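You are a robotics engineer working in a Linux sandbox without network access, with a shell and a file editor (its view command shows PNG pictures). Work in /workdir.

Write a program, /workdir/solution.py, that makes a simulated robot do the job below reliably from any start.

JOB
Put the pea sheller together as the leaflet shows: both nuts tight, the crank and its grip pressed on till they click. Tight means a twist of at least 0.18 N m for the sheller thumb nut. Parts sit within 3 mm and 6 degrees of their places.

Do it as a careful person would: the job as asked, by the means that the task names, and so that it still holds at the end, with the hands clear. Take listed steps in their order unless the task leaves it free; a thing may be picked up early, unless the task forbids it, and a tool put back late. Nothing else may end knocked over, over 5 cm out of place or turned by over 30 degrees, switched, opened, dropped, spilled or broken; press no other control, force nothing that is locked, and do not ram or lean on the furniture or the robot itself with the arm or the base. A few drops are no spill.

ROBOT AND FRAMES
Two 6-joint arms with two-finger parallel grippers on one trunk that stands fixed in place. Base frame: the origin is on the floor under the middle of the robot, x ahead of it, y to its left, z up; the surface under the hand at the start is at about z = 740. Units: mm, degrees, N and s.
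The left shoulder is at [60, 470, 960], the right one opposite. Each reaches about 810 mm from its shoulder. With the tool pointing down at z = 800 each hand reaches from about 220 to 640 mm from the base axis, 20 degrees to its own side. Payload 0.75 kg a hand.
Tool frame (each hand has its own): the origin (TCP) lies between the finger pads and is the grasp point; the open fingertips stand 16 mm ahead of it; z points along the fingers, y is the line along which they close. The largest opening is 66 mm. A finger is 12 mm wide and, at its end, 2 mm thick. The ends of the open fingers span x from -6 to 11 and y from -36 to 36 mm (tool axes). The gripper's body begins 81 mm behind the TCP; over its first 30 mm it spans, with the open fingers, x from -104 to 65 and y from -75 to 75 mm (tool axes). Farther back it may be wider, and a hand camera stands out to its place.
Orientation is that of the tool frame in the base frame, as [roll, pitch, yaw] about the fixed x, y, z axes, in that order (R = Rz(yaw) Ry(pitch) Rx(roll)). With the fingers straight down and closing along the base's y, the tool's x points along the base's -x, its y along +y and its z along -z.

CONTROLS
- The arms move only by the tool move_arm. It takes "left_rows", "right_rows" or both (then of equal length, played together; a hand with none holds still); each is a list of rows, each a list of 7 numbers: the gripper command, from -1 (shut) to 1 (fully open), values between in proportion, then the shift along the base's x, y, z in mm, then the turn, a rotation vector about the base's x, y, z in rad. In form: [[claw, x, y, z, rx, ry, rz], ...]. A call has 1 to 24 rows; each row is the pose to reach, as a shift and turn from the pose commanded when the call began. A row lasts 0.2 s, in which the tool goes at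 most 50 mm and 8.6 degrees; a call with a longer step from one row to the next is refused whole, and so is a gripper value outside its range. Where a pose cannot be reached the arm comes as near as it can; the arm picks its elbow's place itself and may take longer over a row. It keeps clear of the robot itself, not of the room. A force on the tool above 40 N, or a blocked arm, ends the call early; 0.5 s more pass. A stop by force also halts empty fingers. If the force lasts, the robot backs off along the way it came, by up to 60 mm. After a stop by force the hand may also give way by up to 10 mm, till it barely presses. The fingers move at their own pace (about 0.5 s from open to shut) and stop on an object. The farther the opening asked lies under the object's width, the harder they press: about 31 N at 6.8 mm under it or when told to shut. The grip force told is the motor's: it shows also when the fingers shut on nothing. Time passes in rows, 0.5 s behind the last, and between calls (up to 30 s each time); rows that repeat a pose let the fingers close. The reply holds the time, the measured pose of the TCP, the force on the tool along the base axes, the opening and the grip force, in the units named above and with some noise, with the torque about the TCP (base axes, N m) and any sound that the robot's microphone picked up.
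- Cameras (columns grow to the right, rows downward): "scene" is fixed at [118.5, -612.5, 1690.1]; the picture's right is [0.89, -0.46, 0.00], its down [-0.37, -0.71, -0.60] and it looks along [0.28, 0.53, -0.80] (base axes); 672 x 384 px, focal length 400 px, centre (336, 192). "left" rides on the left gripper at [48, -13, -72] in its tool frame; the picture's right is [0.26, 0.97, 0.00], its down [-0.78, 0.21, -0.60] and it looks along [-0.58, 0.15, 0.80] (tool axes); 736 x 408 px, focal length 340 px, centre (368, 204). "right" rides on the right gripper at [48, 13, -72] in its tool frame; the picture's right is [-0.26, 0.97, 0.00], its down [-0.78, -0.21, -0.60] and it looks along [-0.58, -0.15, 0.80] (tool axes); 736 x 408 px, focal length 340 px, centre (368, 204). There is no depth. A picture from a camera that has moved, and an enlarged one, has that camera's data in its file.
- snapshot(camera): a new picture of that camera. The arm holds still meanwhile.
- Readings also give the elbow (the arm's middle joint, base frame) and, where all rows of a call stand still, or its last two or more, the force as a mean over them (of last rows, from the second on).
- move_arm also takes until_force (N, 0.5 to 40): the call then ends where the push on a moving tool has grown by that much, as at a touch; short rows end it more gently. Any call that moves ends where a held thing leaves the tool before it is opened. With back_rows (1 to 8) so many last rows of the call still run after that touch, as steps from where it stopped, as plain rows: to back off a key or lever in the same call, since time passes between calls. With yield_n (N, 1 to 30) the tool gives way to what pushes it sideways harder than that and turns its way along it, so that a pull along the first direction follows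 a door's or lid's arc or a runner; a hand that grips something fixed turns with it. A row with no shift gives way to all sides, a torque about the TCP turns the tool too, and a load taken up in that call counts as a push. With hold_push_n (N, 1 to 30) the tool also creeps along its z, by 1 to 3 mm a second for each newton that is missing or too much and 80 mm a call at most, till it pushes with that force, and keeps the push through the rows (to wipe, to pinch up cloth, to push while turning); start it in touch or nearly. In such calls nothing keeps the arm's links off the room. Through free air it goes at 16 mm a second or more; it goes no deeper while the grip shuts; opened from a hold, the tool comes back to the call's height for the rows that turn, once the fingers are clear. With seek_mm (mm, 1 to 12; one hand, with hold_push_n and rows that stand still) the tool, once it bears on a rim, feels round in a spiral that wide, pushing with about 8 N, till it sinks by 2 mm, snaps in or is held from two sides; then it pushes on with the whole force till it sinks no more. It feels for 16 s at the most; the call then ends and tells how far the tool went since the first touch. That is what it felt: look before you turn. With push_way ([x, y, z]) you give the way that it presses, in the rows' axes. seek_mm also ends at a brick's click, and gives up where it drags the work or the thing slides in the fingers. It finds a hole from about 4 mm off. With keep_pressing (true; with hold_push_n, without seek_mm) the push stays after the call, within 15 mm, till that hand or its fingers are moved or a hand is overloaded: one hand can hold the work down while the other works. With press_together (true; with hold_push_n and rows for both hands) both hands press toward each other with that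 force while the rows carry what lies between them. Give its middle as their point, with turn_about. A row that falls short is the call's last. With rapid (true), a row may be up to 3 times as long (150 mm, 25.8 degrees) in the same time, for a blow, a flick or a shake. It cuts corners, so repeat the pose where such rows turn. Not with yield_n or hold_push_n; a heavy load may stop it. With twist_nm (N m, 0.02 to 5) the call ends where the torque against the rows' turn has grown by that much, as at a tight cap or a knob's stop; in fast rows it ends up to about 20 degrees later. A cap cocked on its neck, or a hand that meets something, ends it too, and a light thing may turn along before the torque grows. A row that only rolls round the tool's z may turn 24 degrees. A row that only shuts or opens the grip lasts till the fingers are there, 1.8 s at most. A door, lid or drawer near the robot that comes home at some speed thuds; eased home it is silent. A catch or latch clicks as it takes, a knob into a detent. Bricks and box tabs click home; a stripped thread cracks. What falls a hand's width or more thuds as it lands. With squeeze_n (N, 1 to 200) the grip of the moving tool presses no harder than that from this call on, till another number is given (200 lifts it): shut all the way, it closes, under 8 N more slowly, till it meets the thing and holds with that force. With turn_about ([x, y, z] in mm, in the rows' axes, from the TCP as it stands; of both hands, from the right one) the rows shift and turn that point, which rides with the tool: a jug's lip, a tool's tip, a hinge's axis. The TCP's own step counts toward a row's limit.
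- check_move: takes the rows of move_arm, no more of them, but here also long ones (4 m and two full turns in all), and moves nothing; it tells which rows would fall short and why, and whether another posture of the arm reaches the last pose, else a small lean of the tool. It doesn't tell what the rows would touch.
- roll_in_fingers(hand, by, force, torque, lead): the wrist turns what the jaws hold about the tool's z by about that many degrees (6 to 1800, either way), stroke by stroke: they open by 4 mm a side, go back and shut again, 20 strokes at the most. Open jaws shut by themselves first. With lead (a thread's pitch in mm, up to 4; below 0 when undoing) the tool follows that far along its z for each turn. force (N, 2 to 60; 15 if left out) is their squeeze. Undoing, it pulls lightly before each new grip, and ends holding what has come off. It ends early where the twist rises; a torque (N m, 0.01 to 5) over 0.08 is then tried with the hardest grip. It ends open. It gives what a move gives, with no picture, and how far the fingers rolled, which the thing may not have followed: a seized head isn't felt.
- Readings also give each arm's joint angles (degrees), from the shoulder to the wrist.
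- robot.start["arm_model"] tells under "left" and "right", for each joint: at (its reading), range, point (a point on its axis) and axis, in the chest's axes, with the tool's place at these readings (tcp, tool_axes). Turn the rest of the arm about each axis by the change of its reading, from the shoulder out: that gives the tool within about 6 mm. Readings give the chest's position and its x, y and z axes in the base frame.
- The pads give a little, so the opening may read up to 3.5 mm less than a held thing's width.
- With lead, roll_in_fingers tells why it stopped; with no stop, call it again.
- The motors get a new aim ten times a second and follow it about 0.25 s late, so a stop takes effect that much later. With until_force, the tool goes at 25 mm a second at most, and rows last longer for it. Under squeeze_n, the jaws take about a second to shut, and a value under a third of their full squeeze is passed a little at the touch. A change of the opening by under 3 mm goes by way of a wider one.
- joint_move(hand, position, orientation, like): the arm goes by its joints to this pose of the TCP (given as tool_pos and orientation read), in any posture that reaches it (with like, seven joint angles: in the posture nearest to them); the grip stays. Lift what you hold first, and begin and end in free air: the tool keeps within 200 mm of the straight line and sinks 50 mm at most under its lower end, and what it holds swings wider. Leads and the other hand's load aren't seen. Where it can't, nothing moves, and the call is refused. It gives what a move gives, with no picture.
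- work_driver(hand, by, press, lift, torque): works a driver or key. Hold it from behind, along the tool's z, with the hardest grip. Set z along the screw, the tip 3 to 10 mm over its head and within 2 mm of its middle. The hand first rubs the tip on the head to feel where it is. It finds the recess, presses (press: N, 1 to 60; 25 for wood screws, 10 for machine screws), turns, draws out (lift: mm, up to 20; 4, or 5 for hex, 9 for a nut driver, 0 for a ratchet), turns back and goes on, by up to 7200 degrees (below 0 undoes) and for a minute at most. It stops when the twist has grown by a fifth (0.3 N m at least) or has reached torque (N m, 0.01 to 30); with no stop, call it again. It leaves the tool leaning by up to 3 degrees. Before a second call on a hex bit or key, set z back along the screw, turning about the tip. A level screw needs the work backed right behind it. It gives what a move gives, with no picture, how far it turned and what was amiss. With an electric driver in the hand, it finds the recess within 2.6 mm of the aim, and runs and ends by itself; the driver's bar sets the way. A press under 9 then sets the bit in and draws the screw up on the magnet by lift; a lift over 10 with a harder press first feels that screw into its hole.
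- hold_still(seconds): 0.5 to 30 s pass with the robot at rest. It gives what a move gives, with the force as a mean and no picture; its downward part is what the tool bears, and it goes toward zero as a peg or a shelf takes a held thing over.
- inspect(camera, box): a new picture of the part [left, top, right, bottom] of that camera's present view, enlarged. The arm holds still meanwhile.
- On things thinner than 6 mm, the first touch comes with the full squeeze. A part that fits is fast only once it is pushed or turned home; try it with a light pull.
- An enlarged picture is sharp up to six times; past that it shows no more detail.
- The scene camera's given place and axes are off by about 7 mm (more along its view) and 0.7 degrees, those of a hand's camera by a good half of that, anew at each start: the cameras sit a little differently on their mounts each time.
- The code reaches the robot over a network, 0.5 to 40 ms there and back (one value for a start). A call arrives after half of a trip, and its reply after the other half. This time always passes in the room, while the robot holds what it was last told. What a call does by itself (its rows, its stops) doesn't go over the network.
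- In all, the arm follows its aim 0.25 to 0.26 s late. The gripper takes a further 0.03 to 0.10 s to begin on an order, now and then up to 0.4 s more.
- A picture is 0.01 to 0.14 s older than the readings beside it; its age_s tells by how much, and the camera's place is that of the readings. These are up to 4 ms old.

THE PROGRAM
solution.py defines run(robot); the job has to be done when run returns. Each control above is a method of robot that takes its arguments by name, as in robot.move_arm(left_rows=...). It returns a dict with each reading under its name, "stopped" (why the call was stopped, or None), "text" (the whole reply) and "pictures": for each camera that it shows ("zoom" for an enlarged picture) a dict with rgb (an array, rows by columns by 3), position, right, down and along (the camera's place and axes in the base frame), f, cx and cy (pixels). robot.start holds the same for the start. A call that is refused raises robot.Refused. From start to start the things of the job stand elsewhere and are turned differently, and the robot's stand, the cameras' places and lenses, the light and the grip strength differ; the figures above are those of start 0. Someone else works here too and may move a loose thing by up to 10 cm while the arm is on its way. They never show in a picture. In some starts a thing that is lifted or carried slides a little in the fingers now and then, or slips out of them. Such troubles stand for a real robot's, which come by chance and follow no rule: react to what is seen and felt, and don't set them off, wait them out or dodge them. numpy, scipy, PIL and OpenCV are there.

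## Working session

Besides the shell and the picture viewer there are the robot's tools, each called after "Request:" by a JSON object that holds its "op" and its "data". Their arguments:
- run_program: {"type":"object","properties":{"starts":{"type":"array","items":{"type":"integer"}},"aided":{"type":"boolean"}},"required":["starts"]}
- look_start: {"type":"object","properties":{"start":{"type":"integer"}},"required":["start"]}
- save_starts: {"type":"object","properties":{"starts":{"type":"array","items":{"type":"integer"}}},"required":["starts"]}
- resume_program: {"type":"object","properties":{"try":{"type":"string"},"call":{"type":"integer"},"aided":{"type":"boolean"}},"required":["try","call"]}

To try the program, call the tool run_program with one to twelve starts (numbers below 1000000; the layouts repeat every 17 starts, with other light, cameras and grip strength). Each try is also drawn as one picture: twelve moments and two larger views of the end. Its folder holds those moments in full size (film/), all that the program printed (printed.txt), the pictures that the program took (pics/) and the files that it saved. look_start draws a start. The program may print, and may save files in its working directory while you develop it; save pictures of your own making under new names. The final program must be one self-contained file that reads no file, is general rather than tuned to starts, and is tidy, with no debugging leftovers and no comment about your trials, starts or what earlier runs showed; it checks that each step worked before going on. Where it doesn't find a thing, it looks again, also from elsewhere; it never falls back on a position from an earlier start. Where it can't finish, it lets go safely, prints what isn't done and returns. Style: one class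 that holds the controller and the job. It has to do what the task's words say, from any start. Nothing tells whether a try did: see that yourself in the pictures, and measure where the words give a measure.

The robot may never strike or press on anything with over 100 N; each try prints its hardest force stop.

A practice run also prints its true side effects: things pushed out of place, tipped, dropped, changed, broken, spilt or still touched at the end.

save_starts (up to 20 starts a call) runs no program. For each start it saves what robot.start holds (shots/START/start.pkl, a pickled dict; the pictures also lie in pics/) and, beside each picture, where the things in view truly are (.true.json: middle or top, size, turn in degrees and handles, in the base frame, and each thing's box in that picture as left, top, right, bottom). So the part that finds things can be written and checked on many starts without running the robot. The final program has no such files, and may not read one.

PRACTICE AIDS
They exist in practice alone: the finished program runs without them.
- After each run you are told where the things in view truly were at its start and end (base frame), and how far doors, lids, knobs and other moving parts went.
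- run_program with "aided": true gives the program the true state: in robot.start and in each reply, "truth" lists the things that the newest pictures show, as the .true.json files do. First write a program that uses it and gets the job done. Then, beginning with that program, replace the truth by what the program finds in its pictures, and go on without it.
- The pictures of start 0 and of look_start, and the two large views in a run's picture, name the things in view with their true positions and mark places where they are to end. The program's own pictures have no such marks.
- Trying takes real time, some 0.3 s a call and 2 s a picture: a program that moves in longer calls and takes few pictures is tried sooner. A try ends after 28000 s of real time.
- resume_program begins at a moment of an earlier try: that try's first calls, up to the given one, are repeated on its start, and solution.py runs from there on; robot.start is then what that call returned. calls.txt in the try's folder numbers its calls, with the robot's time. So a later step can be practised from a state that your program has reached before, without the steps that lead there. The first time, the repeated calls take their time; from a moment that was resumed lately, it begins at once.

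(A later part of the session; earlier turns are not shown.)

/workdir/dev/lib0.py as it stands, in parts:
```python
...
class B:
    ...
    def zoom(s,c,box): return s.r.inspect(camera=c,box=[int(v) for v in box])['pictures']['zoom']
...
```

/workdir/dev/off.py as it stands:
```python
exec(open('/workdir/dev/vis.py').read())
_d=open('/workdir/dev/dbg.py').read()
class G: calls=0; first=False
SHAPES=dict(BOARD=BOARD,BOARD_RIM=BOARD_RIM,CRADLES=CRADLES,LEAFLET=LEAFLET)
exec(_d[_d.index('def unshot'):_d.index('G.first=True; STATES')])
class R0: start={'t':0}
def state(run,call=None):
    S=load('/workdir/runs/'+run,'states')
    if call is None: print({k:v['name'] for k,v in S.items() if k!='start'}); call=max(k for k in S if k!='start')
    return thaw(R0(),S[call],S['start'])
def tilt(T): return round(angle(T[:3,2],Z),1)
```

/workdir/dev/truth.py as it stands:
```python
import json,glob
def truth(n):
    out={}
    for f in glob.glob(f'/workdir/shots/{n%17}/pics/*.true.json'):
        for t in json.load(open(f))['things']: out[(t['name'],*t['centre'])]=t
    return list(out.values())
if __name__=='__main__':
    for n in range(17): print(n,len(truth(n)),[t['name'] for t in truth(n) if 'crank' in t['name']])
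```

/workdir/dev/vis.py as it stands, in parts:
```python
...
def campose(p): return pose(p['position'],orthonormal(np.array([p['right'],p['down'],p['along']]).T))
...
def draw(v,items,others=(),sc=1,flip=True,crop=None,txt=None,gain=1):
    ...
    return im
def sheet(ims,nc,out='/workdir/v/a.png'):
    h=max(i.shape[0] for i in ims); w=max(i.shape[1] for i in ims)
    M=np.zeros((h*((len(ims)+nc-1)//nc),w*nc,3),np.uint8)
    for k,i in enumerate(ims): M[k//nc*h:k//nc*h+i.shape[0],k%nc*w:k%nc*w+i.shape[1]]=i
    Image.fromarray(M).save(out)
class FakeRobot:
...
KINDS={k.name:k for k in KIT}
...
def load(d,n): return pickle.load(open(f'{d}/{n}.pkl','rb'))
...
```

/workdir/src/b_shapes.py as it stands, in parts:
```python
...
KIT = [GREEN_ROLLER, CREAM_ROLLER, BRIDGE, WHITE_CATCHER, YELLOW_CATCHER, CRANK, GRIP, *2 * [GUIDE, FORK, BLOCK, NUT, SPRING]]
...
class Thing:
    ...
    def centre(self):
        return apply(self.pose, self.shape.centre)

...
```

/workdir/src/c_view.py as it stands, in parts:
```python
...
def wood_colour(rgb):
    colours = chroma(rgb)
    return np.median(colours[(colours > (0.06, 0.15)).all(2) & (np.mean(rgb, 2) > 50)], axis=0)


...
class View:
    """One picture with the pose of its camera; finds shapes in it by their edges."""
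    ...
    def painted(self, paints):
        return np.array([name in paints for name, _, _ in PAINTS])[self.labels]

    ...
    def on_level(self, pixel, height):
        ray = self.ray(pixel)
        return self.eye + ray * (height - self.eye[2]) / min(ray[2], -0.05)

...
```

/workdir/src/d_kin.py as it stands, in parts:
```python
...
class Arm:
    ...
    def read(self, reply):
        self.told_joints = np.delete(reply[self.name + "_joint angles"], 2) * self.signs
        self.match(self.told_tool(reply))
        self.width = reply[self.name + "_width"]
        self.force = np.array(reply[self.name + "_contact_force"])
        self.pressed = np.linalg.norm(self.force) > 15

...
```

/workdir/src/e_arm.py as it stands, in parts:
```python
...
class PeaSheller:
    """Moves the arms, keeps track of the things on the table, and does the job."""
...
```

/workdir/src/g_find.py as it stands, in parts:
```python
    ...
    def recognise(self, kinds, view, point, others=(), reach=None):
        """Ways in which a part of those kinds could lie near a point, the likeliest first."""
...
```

View /workdir/runs/038_start82/film.png

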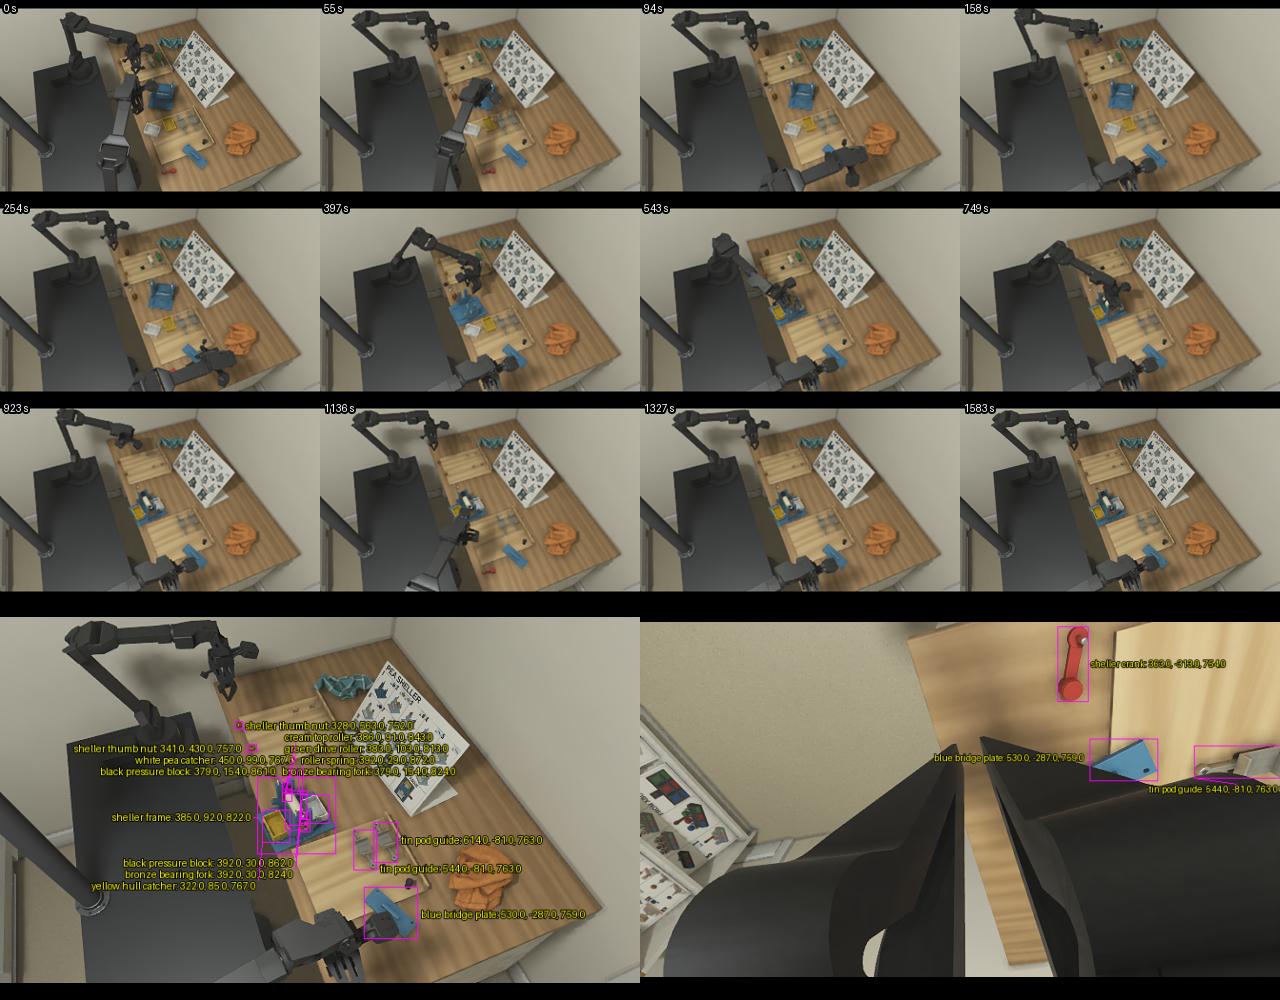

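View /workdir/runs/038_start95/film.png

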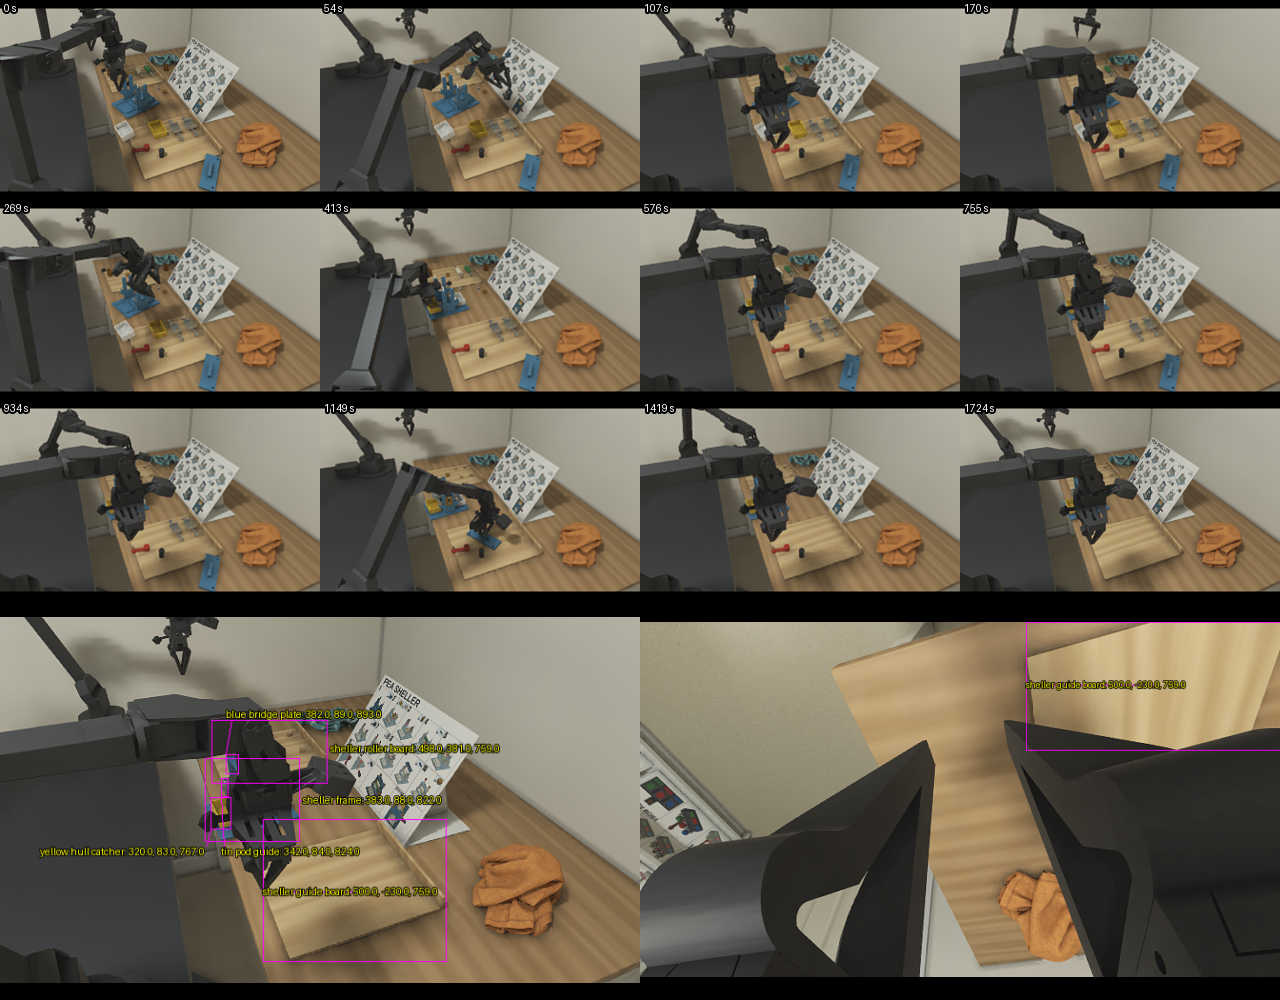

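```bash
cd /workdir && python3 - <<'EOF'
exec(open('/workdir/dev/vis.py').read())
import re
def num(f): return int(os.path.basename(f).split('_')[0])
ims=[]
for s in (88,89,90,91,92,94,95,96,97,98,99):
    fs=sorted([f for f in glob.glob('runs/038_start%d/pics/*.png'%s) if f.endswith(('left.png','right.png'))],key=num)
    im=np.array(Image.open(fs[-1]).convert('RGB'))[::-1,::-1].copy()[:, 110:626].copy()
    cv2.putText(im,'%d %s'%(s,os.path.basename(fs[-1])),(3,14),0,0.5,(255,255,255),1,cv2.LINE_AA); ims.append(im)
sheet(ims,4,'/workdir/v/ends.png')
EOF
awk '$2>735 && $2<930' runs/038_start82/calls.txt | awk '{printf "%s:%s:%s ", $1,$2,substr($4,1,1)}'; echo; ls runs/038_start82/pics/*.png | sed 's/.*\///' | sort -n | awk -F_ '$1>600 && $1<1000' | tr '\n' ' '
```

```text
531:740.1:m 532:740.4:s 533:740.9:i 534:743.8:m 535:744.8:m 536:745.5:m 537:746.3:m 538:748.0:m 539:749.4:m 540:750.6:m 541:752.4:m 542:753.2:m 543:754.1:m 544:755.1:m 545:756.6:m 546:757.9:m 547:758.2:s 548:758.7:i 549:760.6:m 550:763.4:m 551:763.8:i 552:767.1:m 553:768.0:m 554:768.4:i 555:769.3:m 556:770.3:m 557:772.2:m 558:773.2:m 559:774.7:m 560:775.0:i 561:781.8:m 562:786.1:m 563:786.4:s 564:786.9:i 565:789.5:m 566:790.5:m 567:791.4:m 568:792.3:m 569:793.1:m 570:793.8:m 571:794.6:m 572:796.1:m 573:796.9:m 574:797.6:m 575:798.3:m 576:799.7:m 577:800.4:m 578:801.4:m 579:802.3:m 580:803.9:m 581:804.6:m 582:804.9:s 583:805.5:i 584:808.5:m 585:810.6:m 586:811.0:i 587:812.8:m 588:813.7:m 589:814.0:i 590:815.2:m 591:816.0:m 592:817.3:m 593:818.3:m 594:819.2:m 595:820.4:m 596:820.7:i 597:824.5:m 598:824.9:s 599:825.3:i 600:826.3:m 601:827.4:m 602:828.4:m 603:829.1:m 604:829.9:m 605:830.6:m 606:831.4:m 607:833.1:m 608:833.9:m 609:834.6:m 610:835.5:m 611:836.8:m 612:838.3:m 613:839.1:m 614:839.4:s 615:839.9:i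 616:846.2:m 617:851.2:m 618:851.6:i 619:857.5:m 620:858.3:m 621:858.6:i 622:859.6:m 623:860.3:m 624:861.9:m 625:862.6:m 626:863.6:m 627:864.9:m 628:865.2:i 629:870.5:m 630:874.4:m 631:874.7:s 632:875.1:i 633:875.5:i 634:875.9:i 635:876.2:i 636:881.1:m 637:881.8:m 638:882.6:m 639:883.7:m 640:885.1:m 641:885.9:m 642:886.9:m 643:887.8:m 644:888.8:m 645:889.5:m 646:890.2:m 647:891.0:m 648:891.7:m 649:892.5:m 650:893.2:m 651:893.9:m 652:894.9:m 653:895.6:m 654:896.4:m 655:897.1:m 656:898.0:m 657:899.6:m 658:900.5:m 659:902.7:m 660:903.1:s 661:904.7:m 662:905.0:s 663:905.5:i 664:906.2:i 665:908.7:m 666:909.0:s 667:909.4:i 668:910.0:i 669:910.8:i 670:911.3:i 671:915.7:m 672:916.1:s 673:916.5:i 674:917.7:i 675:919.2:m 676:919.5:s 677:919.9:i 678:920.9:i 679:923.1:m 680:923.4:s 681:923.8:i 682:926.1:m 683:926.4:s 684:926.8:i 685:927.5:i 686:929.8:m 
601_zoom.png 604_zoom.png 610_zoom.png 613_left.png 614_zoom.png 633_left.png 634_zoom.png 637_zoom.png 640_zoom.png 647_zoom.png 649_left.png 650_zoom.png 666_left.png 667_zoom.png 670_zoom.png 673_zoom.png 680_zoom.png 683_left.png 684_zoom.png 686_zoom.png 687_zoom.png 688_zoom.png 713_left.png 715_left.png 716_zoom.png 717_zoom.png 719_left.png 720_zoom.png 721_zoom.png 722_zoom.png 723_zoom.png 725_left.png 726_zoom.png 727_zoom.png 729_left.png 730_zoom.png 731_zoom.png 734_left.png 735_zoom.png 737_left.png 738_zoom.png 739_zoom.png 741_left.png 742_zoom.png 743_zoom.png 745_left.png 747_left.png 748_zoom.png 749_zoom.png 750_zoom.png 751_zoom.png 753_left.png 754_zoom.png 755_zoom.png 757_left.png 760_right.png 762_right.png 763_zoom.png 765_right.png 766_zoom.png 768_right.png 769_zoom.png 771_right.png 772_zoom.png 773_zoom.png 775_zoom.png 776_zoom.png 778_right.png 780_right.png 781_zoom.png 782_zoom.png 784_right.png 785_zoom.png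 787_right.png 788_zoom.png 789_zoom.png 790_zoom.png 791_zoom.png 792_zoom.png 794_right.png 796_right.png 798_right.png 799_zoom.png 800_zoom.png 801_zoom.png 804_left.png 805_zoom.png 806_zoom.png 807_zoom.png 808_zoom.png 810_left.png 811_zoom.png 812_zoom.png 814_left.png 815_zoom.png 816_zoom.png 817_zoom.png 819_left.png 820_zoom.png 823_left.png 825_left.png 826_zoom.png 827_zoom.png 828_zoom.png 830_left.png 831_zoom.png 832_zoom.png 833_zoom.png 834_zoom.png 836_left.png 839_right.png 841_right.png 842_zoom.png 844_right.png 846_right.png 848_right.png 849_zoom.png 850_zoom.png 851_zoom.png 852_zoom.png 854_right.png 855_zoom.png 856_zoom.png 858_right.png 859_zoom.png 860_zoom.png 862_right.png 863_zoom.png 864_zoom.png 866_right.png 867_zoom.png 868_zoom.png 872_left.png 873_zoom.png 874_zoom.png 875_zoom.png 876_zoom.png 878_left.png 880_left.png 881_zoom.png 882_zoom.png 883_zoom.png 884_zoom.png 886_left.png 887_zoom.png 888_zoom.png 890_left.png 891_zoom.png 892_zoom.png 893_zoom.png 895_left.png 896_zoom.png 897_zoom.png 898_zoom.png 900_left.png 901_zoom.png 904_right.png 906_right.png 907_zoom.png 909_right.png 910_zoom.png 912_right.png 913_zoom.png 914_zoom.png 915_zoom.png 917_right.png 918_zoom.png 921_right.png 922_zoom.png 924_right.png 926_right.png 928_right.png 930_right.png 931_zoom.png 935_left.png 936_zoom.png 937_zoom.png 939_left.png 940_zoom.png 941_zoom.png 943_left.png 944_zoom.png 945_zoom.png 947_left.png 948_zoom.png 950_left.png 952_left.png 953_zoom.png 955_left.png 956_zoom.png 957_zoom.png 960_right.png 963_right.png 965_right.png 966_zoom.png 967_zoom.png 969_right.png 971_right.png 972_zoom.png 973_zoom.png 975_right.png 976_zoom.png 978_right.png 979_zoom.png 981_right.png 982_zoom.png 984_right.png 985_zoom.png 988_left.png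 989_zoom.png 991_left.png 992_zoom.png 994_left.png 995_zoom.png 996_zoom.png 997_zoom.png 999_left.png 
```

View /workdir/v/ends.png

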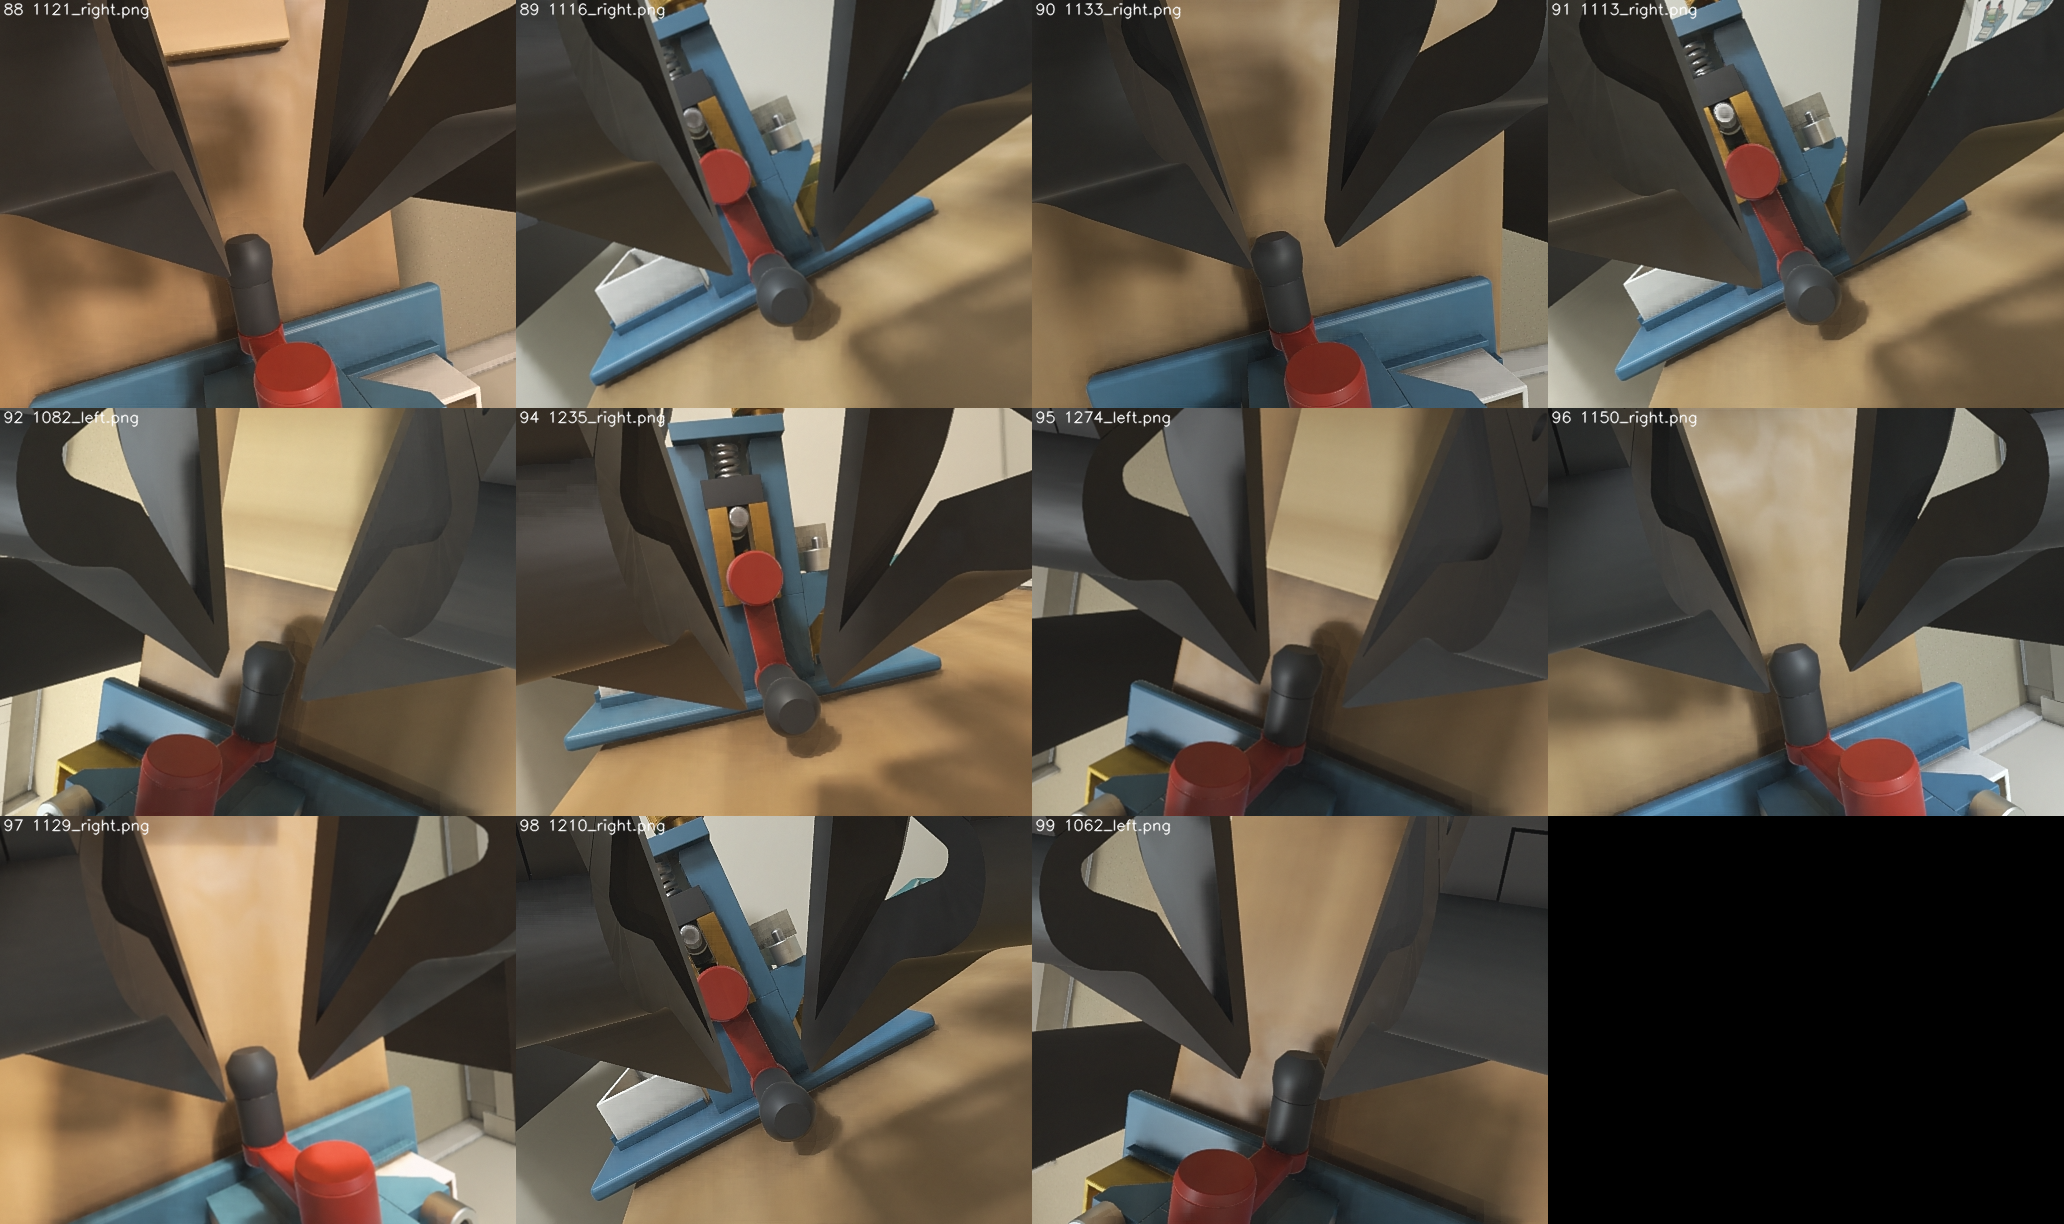

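```bash
cd /workdir && python3 - <<'EOF'
exec(open('/workdir/dev/vis.py').read())
def num(f): return int(os.path.basename(f).split('_')[0])
def tile(f,w=490):
    im=np.array(Image.open(f).convert('RGB'))[::-1,::-1].copy(); im=cv2.resize(im,(w,int(w*im.shape[0]/im.shape[1])),interpolation=cv2.INTER_AREA)
    cv2.putText(im,os.path.basename(f),(3,14),0,0.5,(255,255,255),1,cv2.LINE_AA); return im
fs=[f for f in sorted(glob.glob('runs/038_start82/pics/*.png'),key=num) if 666<=num(f)<=720]
sheet([tile(f,400) for f in fs],4,'/workdir/v/a.png')
fs=sorted(glob.glob('runs/038_start95/pics/*.png'),key=num)
print([os.path.basename(f) for f in fs[-45:]])
sheet([tile(f,320) for f in fs[-40:-15]],5,'/workdir/v/b.png')
EOF
```

```text
['931_zoom.png', '933_left.png', '934_zoom.png', '946_left.png', '947_zoom.png', '950_left.png', '1035_left.png', '1036_zoom.png', '1039_zoom.png', '1042_zoom.png', '1048_zoom.png', '1050_left.png', '1051_zoom.png', '1060_left.png', '1061_zoom.png', '1064_left.png', '1150_left.png', '1151_zoom.png', '1155_zoom.png', '1158_zoom.png', '1164_zoom.png', '1167_zoom.png', '1179_zoom.png', '1182_zoom.png', '1191_zoom.png', '1194_left.png', '1195_zoom.png', '1209_left.png', '1210_zoom.png', '1211_zoom.png', '1215_zoom.png', '1218_zoom.png', '1225_zoom.png', '1227_zoom.png', '1236_right.png', '1237_zoom.png', '1241_zoom.png', '1244_zoom.png', '1255_zoom.png', '1258_left.png', '1259_zoom.png', '1260_zoom.png', '1274_left.png', '1275_zoom.png', '1276_zoom.png']
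```

View /workdir/v/a.png

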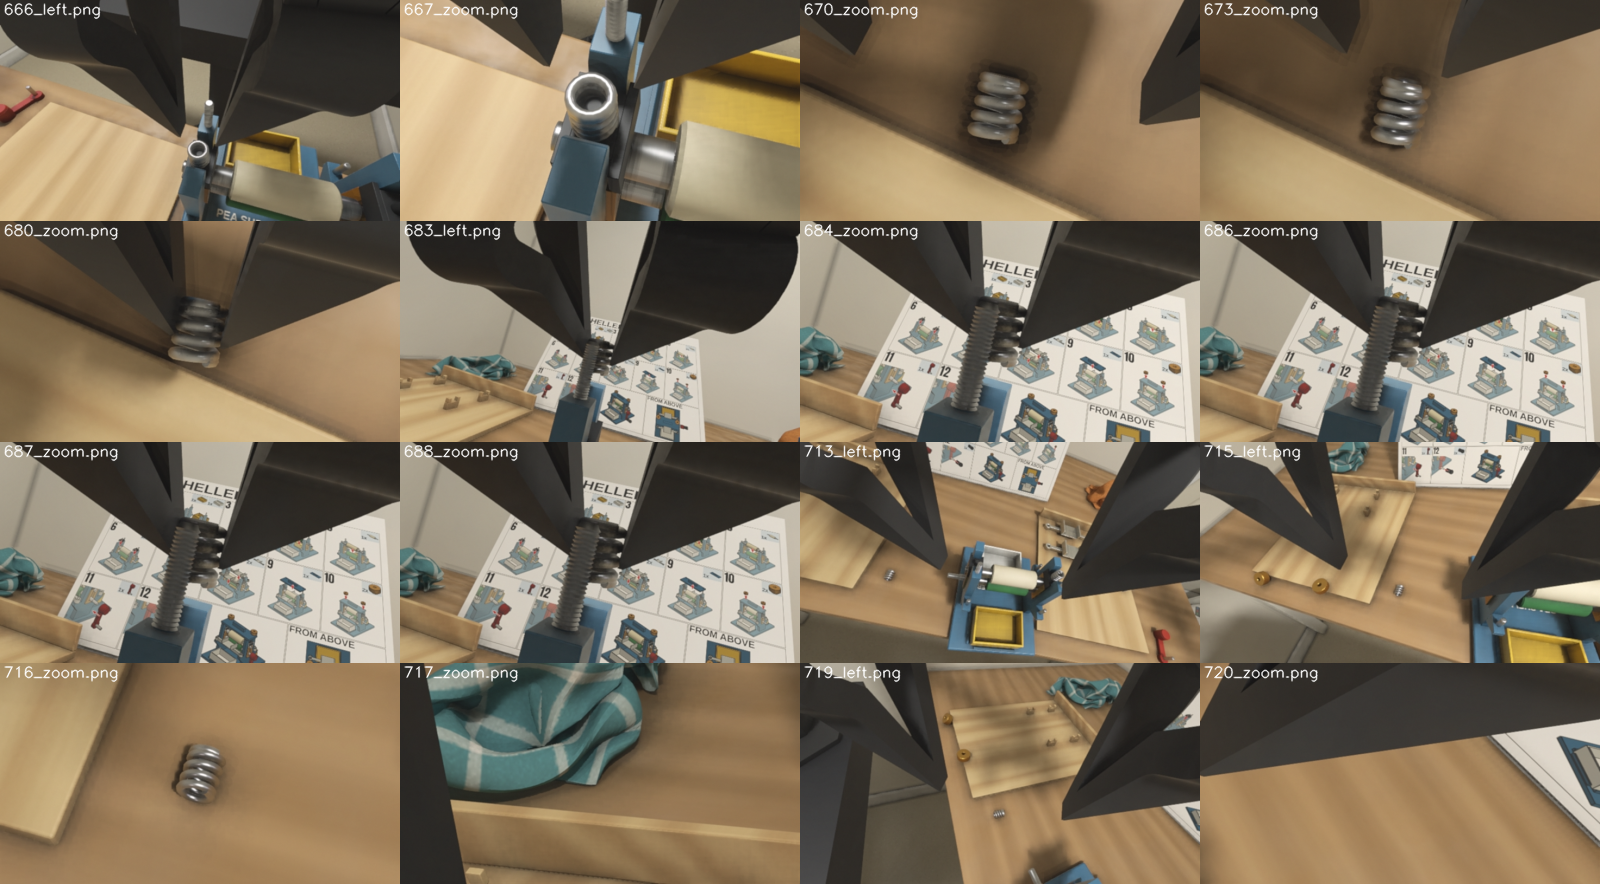

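View /workdir/v/b.png

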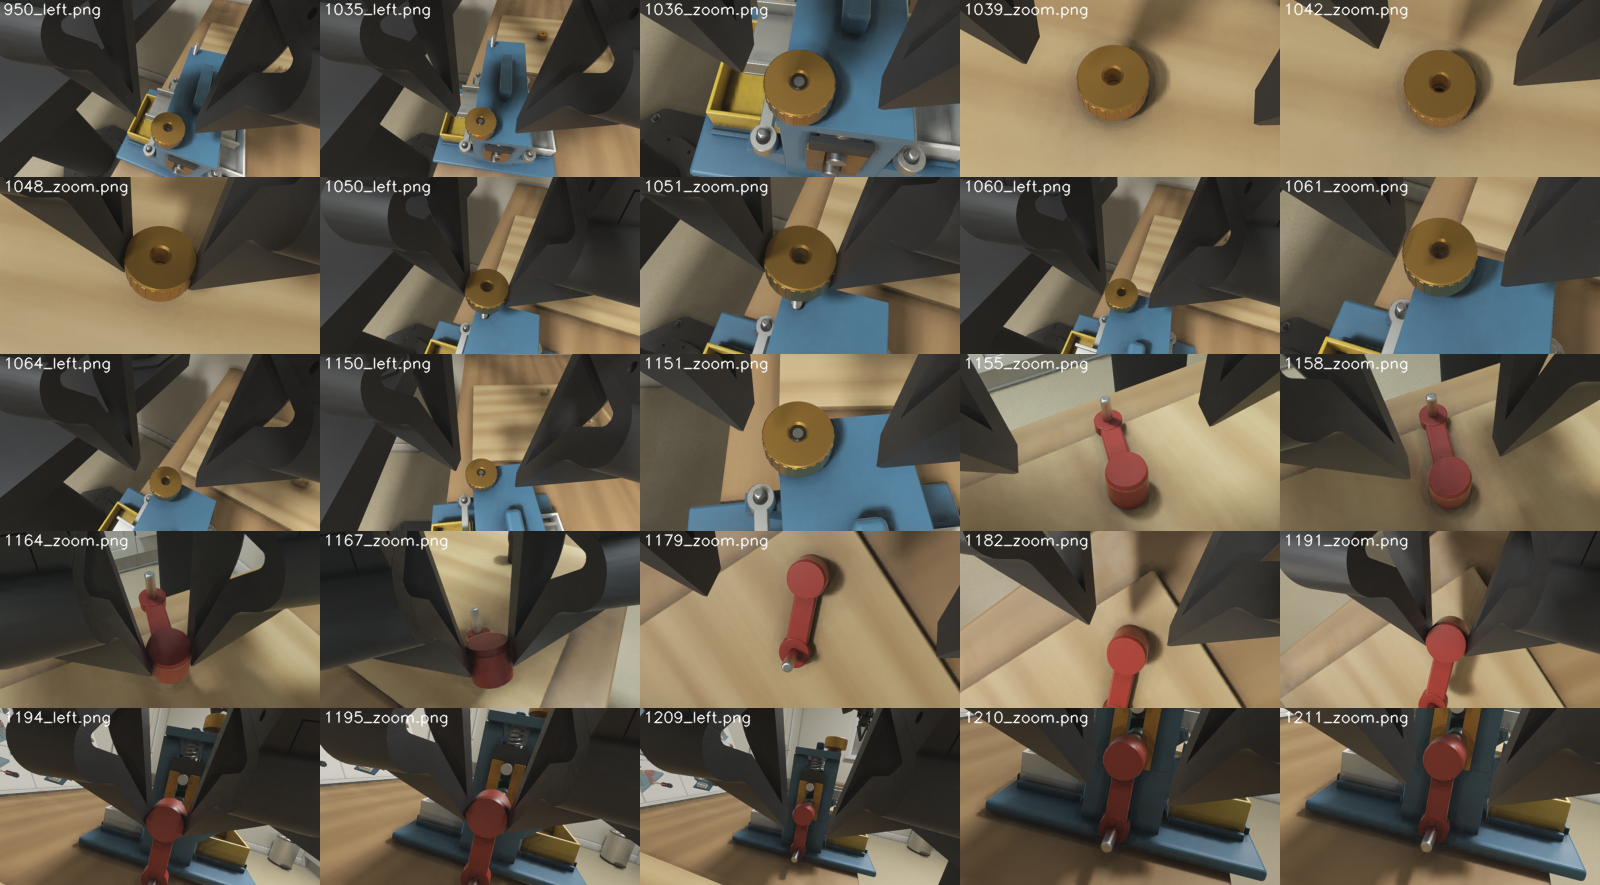

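```bash
cd /workdir && cat > dev/t_82.py <<'EOF'
exec(open('/workdir/dev/off.py').read())
def pic(f):
    p=json.load(open(f[:-4]+'.json')); p['rgb']=np.array(Image.open(f).convert('RGB')); return p
def num(f): return int(os.path.basename(f).split('_')[0])
d='/workdir/runs/038_start82/pics/'
R=FakeRobot(99); j=PeaSheller(R)
wood=wood_colour(pic(d+'000_left.png')['rgb']); print(wood)
SP=KINDS['spring']; print(SP.paints,SP.shape.radius,SP.ups,SP.vague)
fs=[f for f in sorted(glob.glob(d+'*zoom.png'),key=num) if num(f)>700]
v=pic(d+'716_zoom.png'); v=View(v,campose(v),wood); P=v.on_level(v.size/2,747); print(P)
ims=[]
for f in fs:
    p=pic(f); v=View(p,campose(p),wood); c=v.on_level(v.size/2,747)
    if np.linalg.norm(c-P)>30: continue
    kinds=[k for k in dict.fromkeys(KIT) if k.paints[0]=='grey' and k.shape.radius<30]
    found=j.recognise(kinds,v,v.on_level(v.size/2,754),[])
    print(os.path.basename(f),c,[(t.kind.name,round(t.merit,2),round(t.support,1),t.centre.round()) for t in found[:3]])
    im=draw(v,[(found[0].shape,found[0].pose)] if found else [],txt=os.path.basename(f),sc=0.5); ims+= [im,np.dstack([v.painted(['grey'])*255]*3).astype(np.uint8)[::-2,::-2]]
sheet(ims[:24],4)
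EOF
python3 dev/t_82.py; grep -n "SPRING\|def spring" -A3 src/b_shapes.py | head -50
```

```text
[0.2  0.33]
['grey'] 10.901834707974617 (array([0., 0., 1.]), array([1., 0., 0.])) True
[382.64 297.82 747.  ]
716_zoom.png [382.64 297.82 747.  ] [('spring', np.float64(0.53), np.float64(7.8), array([381., 297., 749.])), ('spring', np.float64(0.53), np.float64(7.8), array([381., 297., 749.])), ('spring', np.float64(0.52), np.float64(7.0), array([381., 297., 751.]))]
721_zoom.png [379.03 295.86 747.  ] [('spring', np.float64(0.48), np.float64(3.2), array([377., 294., 751.])), ('spring', np.float64(0.48), np.float64(3.2), array([377., 294., 751.])), ('spring', np.float64(0.47), np.float64(2.8), array([378., 296., 750.]))]
727_zoom.png [382.8  297.32 747.  ] [('spring', np.float64(0.48), np.float64(5.5), array([382., 299., 750.])), ('spring', np.float64(0.48), np.float64(5.5), array([382., 299., 750.])), ('spring', np.float64(0.47), np.float64(5.4), array([382., 299., 751.]))]
731_zoom.png [383.99 296.26 747.  ] [('spring', np.float64(0.48), np.float64(5.3), array([383., 299., 751.])), ('spring', np.float64(0.48), np.float64(5.3), array([383., 299., 751.])), ('spring', np.float64(0.48), np.float64(5.3), array([383., 298., 750.]))]
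750_zoom.png [388.9  294.15 747.  ] [('spring', np.float64(0.5), np.float64(5.4), array([389., 293., 751.])), ('spring', np.float64(0.5), np.float64(5.4), array([389., 293., 751.])), ('spring', np.float64(0.5), np.float64(5.4), array([389., 293., 751.]))]
755_zoom.png [389.13 278.29 747.  ] [('spring', np.float64(0.5), np.float64(5.8), array([391., 278., 749.])), ('spring', np.float64(0.5), np.float64(5.8), array([391., 278., 749.])), ('spring', np.float64(0.48), np.float64(4.4), array([390., 279., 749.]))]
806_zoom.png [379.91 299.2  747.  ] [('spring', np.float64(0.5), np.float64(6.3), array([378., 301., 750.])), ('spring', np.float64(0.5), np.float64(6.3), array([378., 301., 750.])), ('spring', np.float64(0.5), np.float64(6.0), array([378., 301., 750.]))]
820_zoom.png [400.71 280.78 747.  ] []
831_zoom.png [370.44 302.34 747.  ] [('spring', np.float64(0.51), np.float64(6.5), array([372., 302., 751.])), ('spring', np.float64(0.51), np.float64(6.5), array([372., 302., 751.])), ('spring', np.float64(0.48), np.float64(3.1), array([372., 302., 749.]))]
873_zoom.png [380.17 295.57 747.  ] [('spring', np.float64(0.51), np.float64(5.3), array([379., 294., 750.])), ('spring', np.float64(0.51), np.float64(5.3), array([379., 294., 750.])), ('spring', np.float64(0.49), np.float64(3.9), array([379., 294., 751.]))]
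887_zoom.png [377.59 278.91 747.  ] [('spring', np.float64(0.45), np.float64(2.2), array([374., 276., 753.])), ('spring', np.float64(0.45), np.float64(2.2), array([374., 276., 753.])), ('spring', np.float64(0.43), np.float64(1.4), array([374., 276., 752.]))]
901_zoom.png [372.64 296.25 747.  ] [('spring', np.float64(0.5), np.float64(5.5), array([370., 295., 751.])), ('spring', np.float64(0.5), np.float64(5.5), array([370., 295., 751.])), ('spring', np.float64(0.45), np.float64(3.4), array([371., 295., 749.]))]
937_zoom.png [383.56 296.2  747.  ] [('spring', np.float64(0.47), np.float64(4.8), array([383., 299., 751.])), ('spring', np.float64(0.47), np.float64(4.8), array([383., 299., 751.])), ('spring', np.float64(0.47), np.float64(4.8), array([383., 298., 750.]))]
941_zoom.png [396.03 303.56 747.  ] [('spring', np.float64(0.46), np.float64(4.7), array([396., 307., 750.])), ('spring', np.float64(0.46), np.float64(4.7), array([396., 307., 750.])), ('spring', np.float64(0.43), np.float64(3.4), array([396., 308., 751.]))]
989_zoom.png [377.1  289.71 747.  ] [('spring', np.float64(0.51), np.float64(6.4), array([380., 289., 752.])), ('spring', np.float64(0.51), np.float64(6.4), array([380., 289., 752.])), ('spring', np.float64(0.47), np.float64(3.2), array([378., 291., 750.]))]
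995_zoom.png [367.78 279.12 747.  ] [('spring', np.float64(0.52), np.float64(7.4), array([372., 278., 752.])), ('spring', np.float64(0.52), np.float64(7.4), array([372., 278., 752.])), ('spring', np.float64(0.49), np.float64(4.4), array([369., 279., 749.]))]
1037_zoom.png [379.65 299.58 747.  ] [('spring', np.float64(0.51), np.float64(6.5), array([378., 301., 750.])), ('spring', np.float64(0.51), np.float64(6.5), array([378., 301., 750.])), ('spring', np.float64(0.5), np.float64(6.2), array([378., 301., 750.]))]
1062_zoom.png [372.97 302.56 747.  ] [('spring', np.float64(0.52), np.float64(7.0), array([374., 304., 748.])), ('spring', np.float64(0.52), np.float64(7.0), array([374., 304., 748.])), ('spring', np.float64(0.46), np.float64(2.3), array([374., 304., 750.]))]
1102_zoom.png [380.66 295.58 747.  ] [('spring', np.float64(0.51), np.float64(5.1), array([379., 295., 750.])), ('spring', np.float64(0.51), np.float64(5.1), array([379., 295., 750.])), ('spring', np.float64(0.49), np.float64(3.5), array([379., 295., 751.]))]
1113_zoom.png [378.95 278.02 747.  ] [('spring', np.float64(0.35), np.float64(0.0), array([375., 277., 750.])), ('spring', np.float64(0.35), np.float64(0.0), array([375., 277., 750.])), ('spring', np.float64(0.34), np.float64(-0.1), array([375., 277., 751.]))]
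1127_zoom.png [372.46 297.64 747.  ] [('spring', np.float64(0.5), np.float64(5.5), array([370., 295., 751.])), ('spring', np.float64(0.5), np.float64(5.5), array([370., 295., 751.])), ('spring', np.float64(0.45), np.float64(2.8), array([371., 295., 749.]))]
1161_zoom.png [384.59 296.21 747.  ] [('spring', np.float64(0.48), np.float64(5.0), array([383., 299., 751.])), ('spring', np.float64(0.48), np.float64(5.0), array([383., 299., 751.])), ('spring', np.float64(0.44), np.float64(3.5), array([383., 299., 750.]))]
1165_zoom.png [396.55 304.52 747.  ] [('spring', np.float64(0.46), np.float64(5.1), array([396., 307., 750.])), ('spring', np.float64(0.46), np.float64(5.1), array([396., 307., 750.])), ('spring', np.float64(0.42), np.float64(3.3), array([395., 306., 750.]))]
1212_zoom.png [377.14 289.38 747.  ] [('spring', np.float64(0.51), np.float64(6.4), array([380., 288., 752.])), ('spring', np.float64(0.51), np.float64(6.4), array([380., 288., 752.])), ('spring', np.float64(0.46), np.float64(2.5), array([378., 290., 750.]))]
1218_zoom.png [366.28 278.85 747.  ] [('spring', np.float64(0.54), np.float64(9.0), array([370., 278., 753.])), ('spring', np.float64(0.54), np.float64(9.0), array([370., 278., 753.])), ('spring', np.float64(0.49), np.float64(4.2), array([369., 279., 750.]))]
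85:def spring_shape():
86-    pieces = lathe((0, 0, 0), Z, [(6.7, 0.3), (6.7, 17.5)])
87-    return Shape(pieces + rim((0, 0, 17.5), Z, 4) + rim((0, 0, 0.3), Z, 4), 1.0)
88-
--
196:SPRING = Kind("spring", spring_shape(), "grey", ROUND, (Z, X),
197-              [((0, 0, 11), Y, 13.4, 0, ((3.5, 0, 10), (3.5, 0, 12.5), (3.5, 0, 14)))], reversible=True, vague=True)
198-GUIDE = Kind("pod guide", guide_shape(), "grey", 2, (Z, -Z),
199-             [((0, 0, 21), X, 50), ((23.6, 0, 24), X, 2.8, 2), ((39, 0, 7), Y, 7.8, 3)])
--
206:KIT = [GREEN_ROLLER, CREAM_ROLLER, BRIDGE, WHITE_CATCHER, YELLOW_CATCHER, CRANK, GRIP, *2 * [GUIDE, FORK, BLOCK, NUT, SPRING]]
207-
208-BOARD = Shape(box((-163, 163), (-138, 138), (0, 9)), 50)
209-BOARD_RIM = Shape(box((152.5, 160), (-135, 135), (9, 37)), 50)
--
233:            [Seat(SPRING, (x, 0, 121.7), 10.4, 28) for x in (-62, 62)],
234-            [Seat(GUIDE, (0, y, 69.4), 20.1) for y in (-42, 42)],
235-            [Seat(BRIDGE, (0, 0, 140.2), 24.8)],
236-            [Seat(NUT, (x, 20, 148.2), 16.8, proud=6) for x in (-62, 62)],
```

View /workdir/v/a.png

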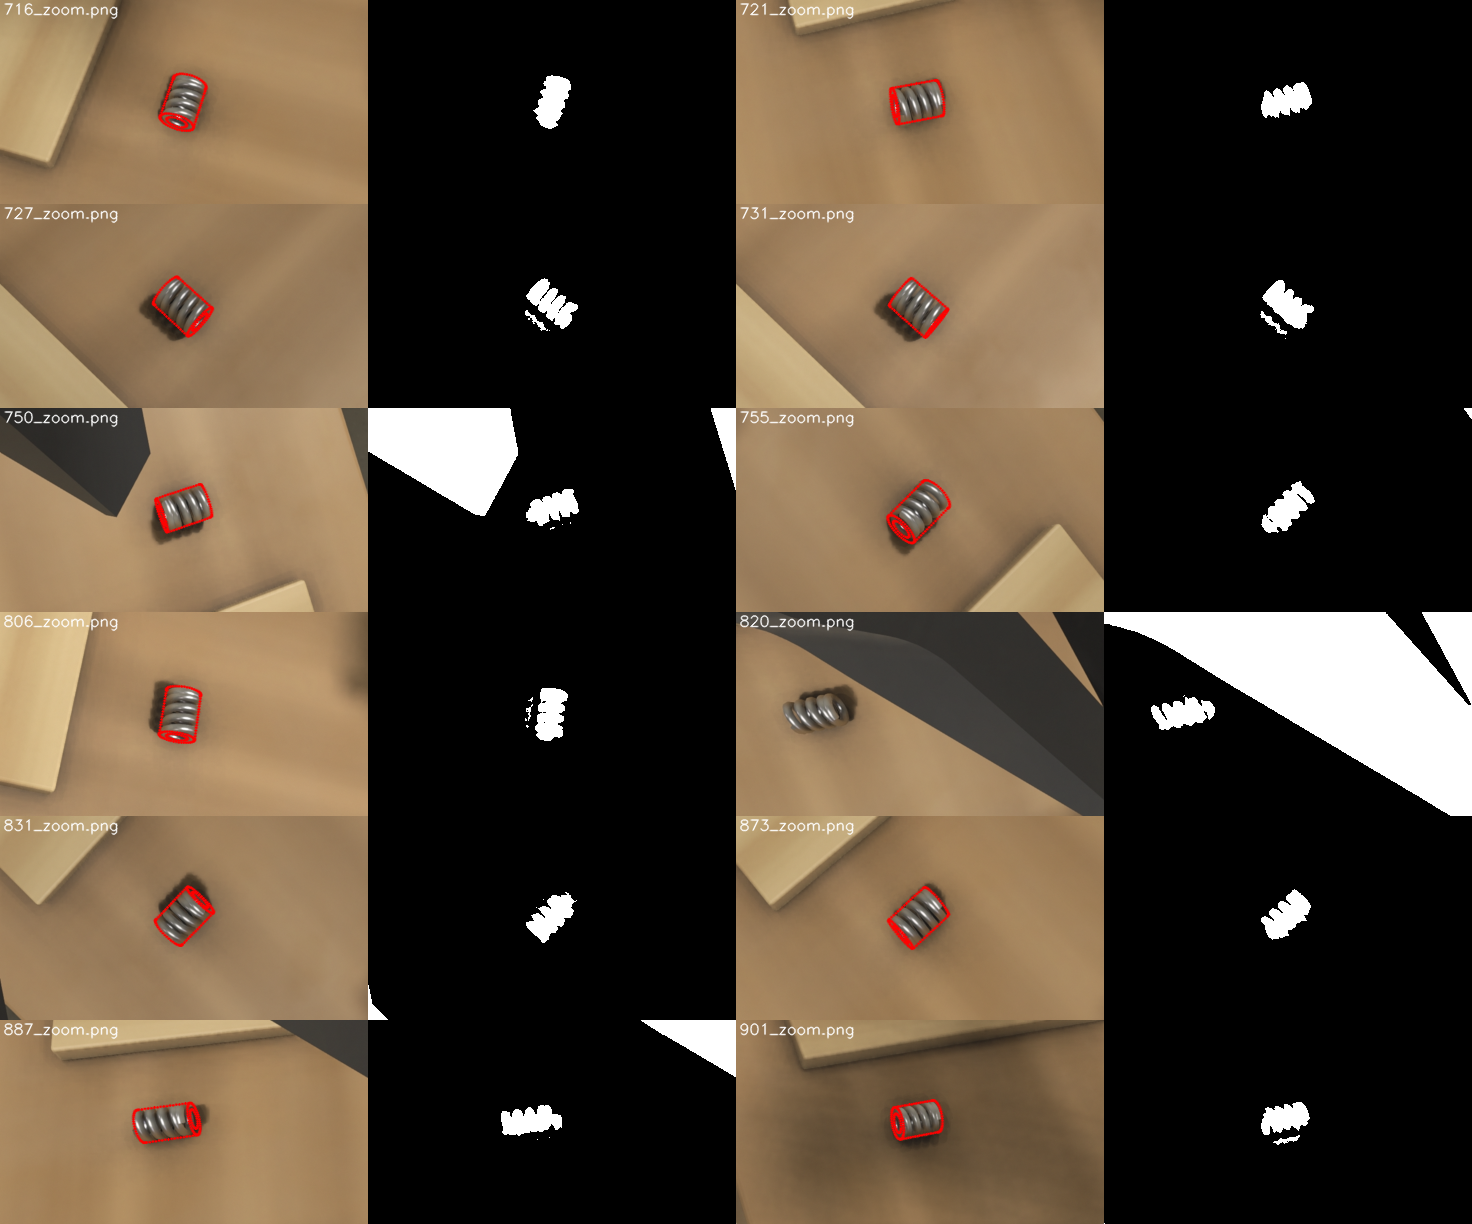

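```bash
cd /workdir && nproc && cat > dev/t_82b.py <<'EOF'
exec(open('/workdir/dev/off.py').read())
from multiprocessing import Pool
def pic(f):
    p=json.load(open(f[:-4]+'.json')); p['rgb']=np.array(Image.open(f).convert('RGB')); return p
def num(f): return int(os.path.basename(f).split('_')[0])
R=FakeRobot(99); j=PeaSheller(R); SP=KINDS['spring']
kinds=[k for k in dict.fromkeys(KIT) if k.paints[0]=='grey' and k.shape.radius<30]
def one(f):
    d=os.path.dirname(f); wood=wood_colour(pic(d+'/000_left.png')['rgb'])
    p=pic(f); v=View(p,campose(p),wood); c=v.on_level(v.size/2,754)
    try: found=j.recognise([SP],v,c,[])
    except Exception as e: return None
    if not found or found[0].merit<0.42: return None
    t=found[0]
    return f,t.merit,tilt(t.pose),draw(v,[(t.shape,t.pose)],txt='%s %s %.2f'%(d.split('start')[1][:-5],num(f),t.merit),sc=0.5,crop=(150,120))
fs=[f for f in glob.glob('/workdir/runs/038_start82/pics/*zoom.png') if num(f)>700]
for s in (88,89,90,91,92,94,95,96,97,98,99): fs+=[f for f in glob.glob('/workdir/runs/038_start%d/pics/*zoom.png'%s) if 25<num(f)<150]
print(len(fs))
with Pool(8) as pool: res=[r for r in pool.map(one,fs,4) if r]
res.sort(key=lambda r:r[1]); print(len(res))
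sheet([r[3] for r in res if r[1]<0.58][:156],13)
print(np.array([r[1] for r in res if 60<r[2]<120 and '82/' not in r[0]]))
EOF
time python3 dev/t_82b.py
```

```text
2
980
85
[0.42 0.42 0.43 0.43 0.43 0.44 0.45 0.45 0.45 0.46 0.49 0.49 0.49 0.51 0.51 0.52 0.53 0.54 0.55 0.56 0.59 0.6  0.65 0.72]
real	1m11.347s
user	2m2.918s
sys	0m13.656s
```

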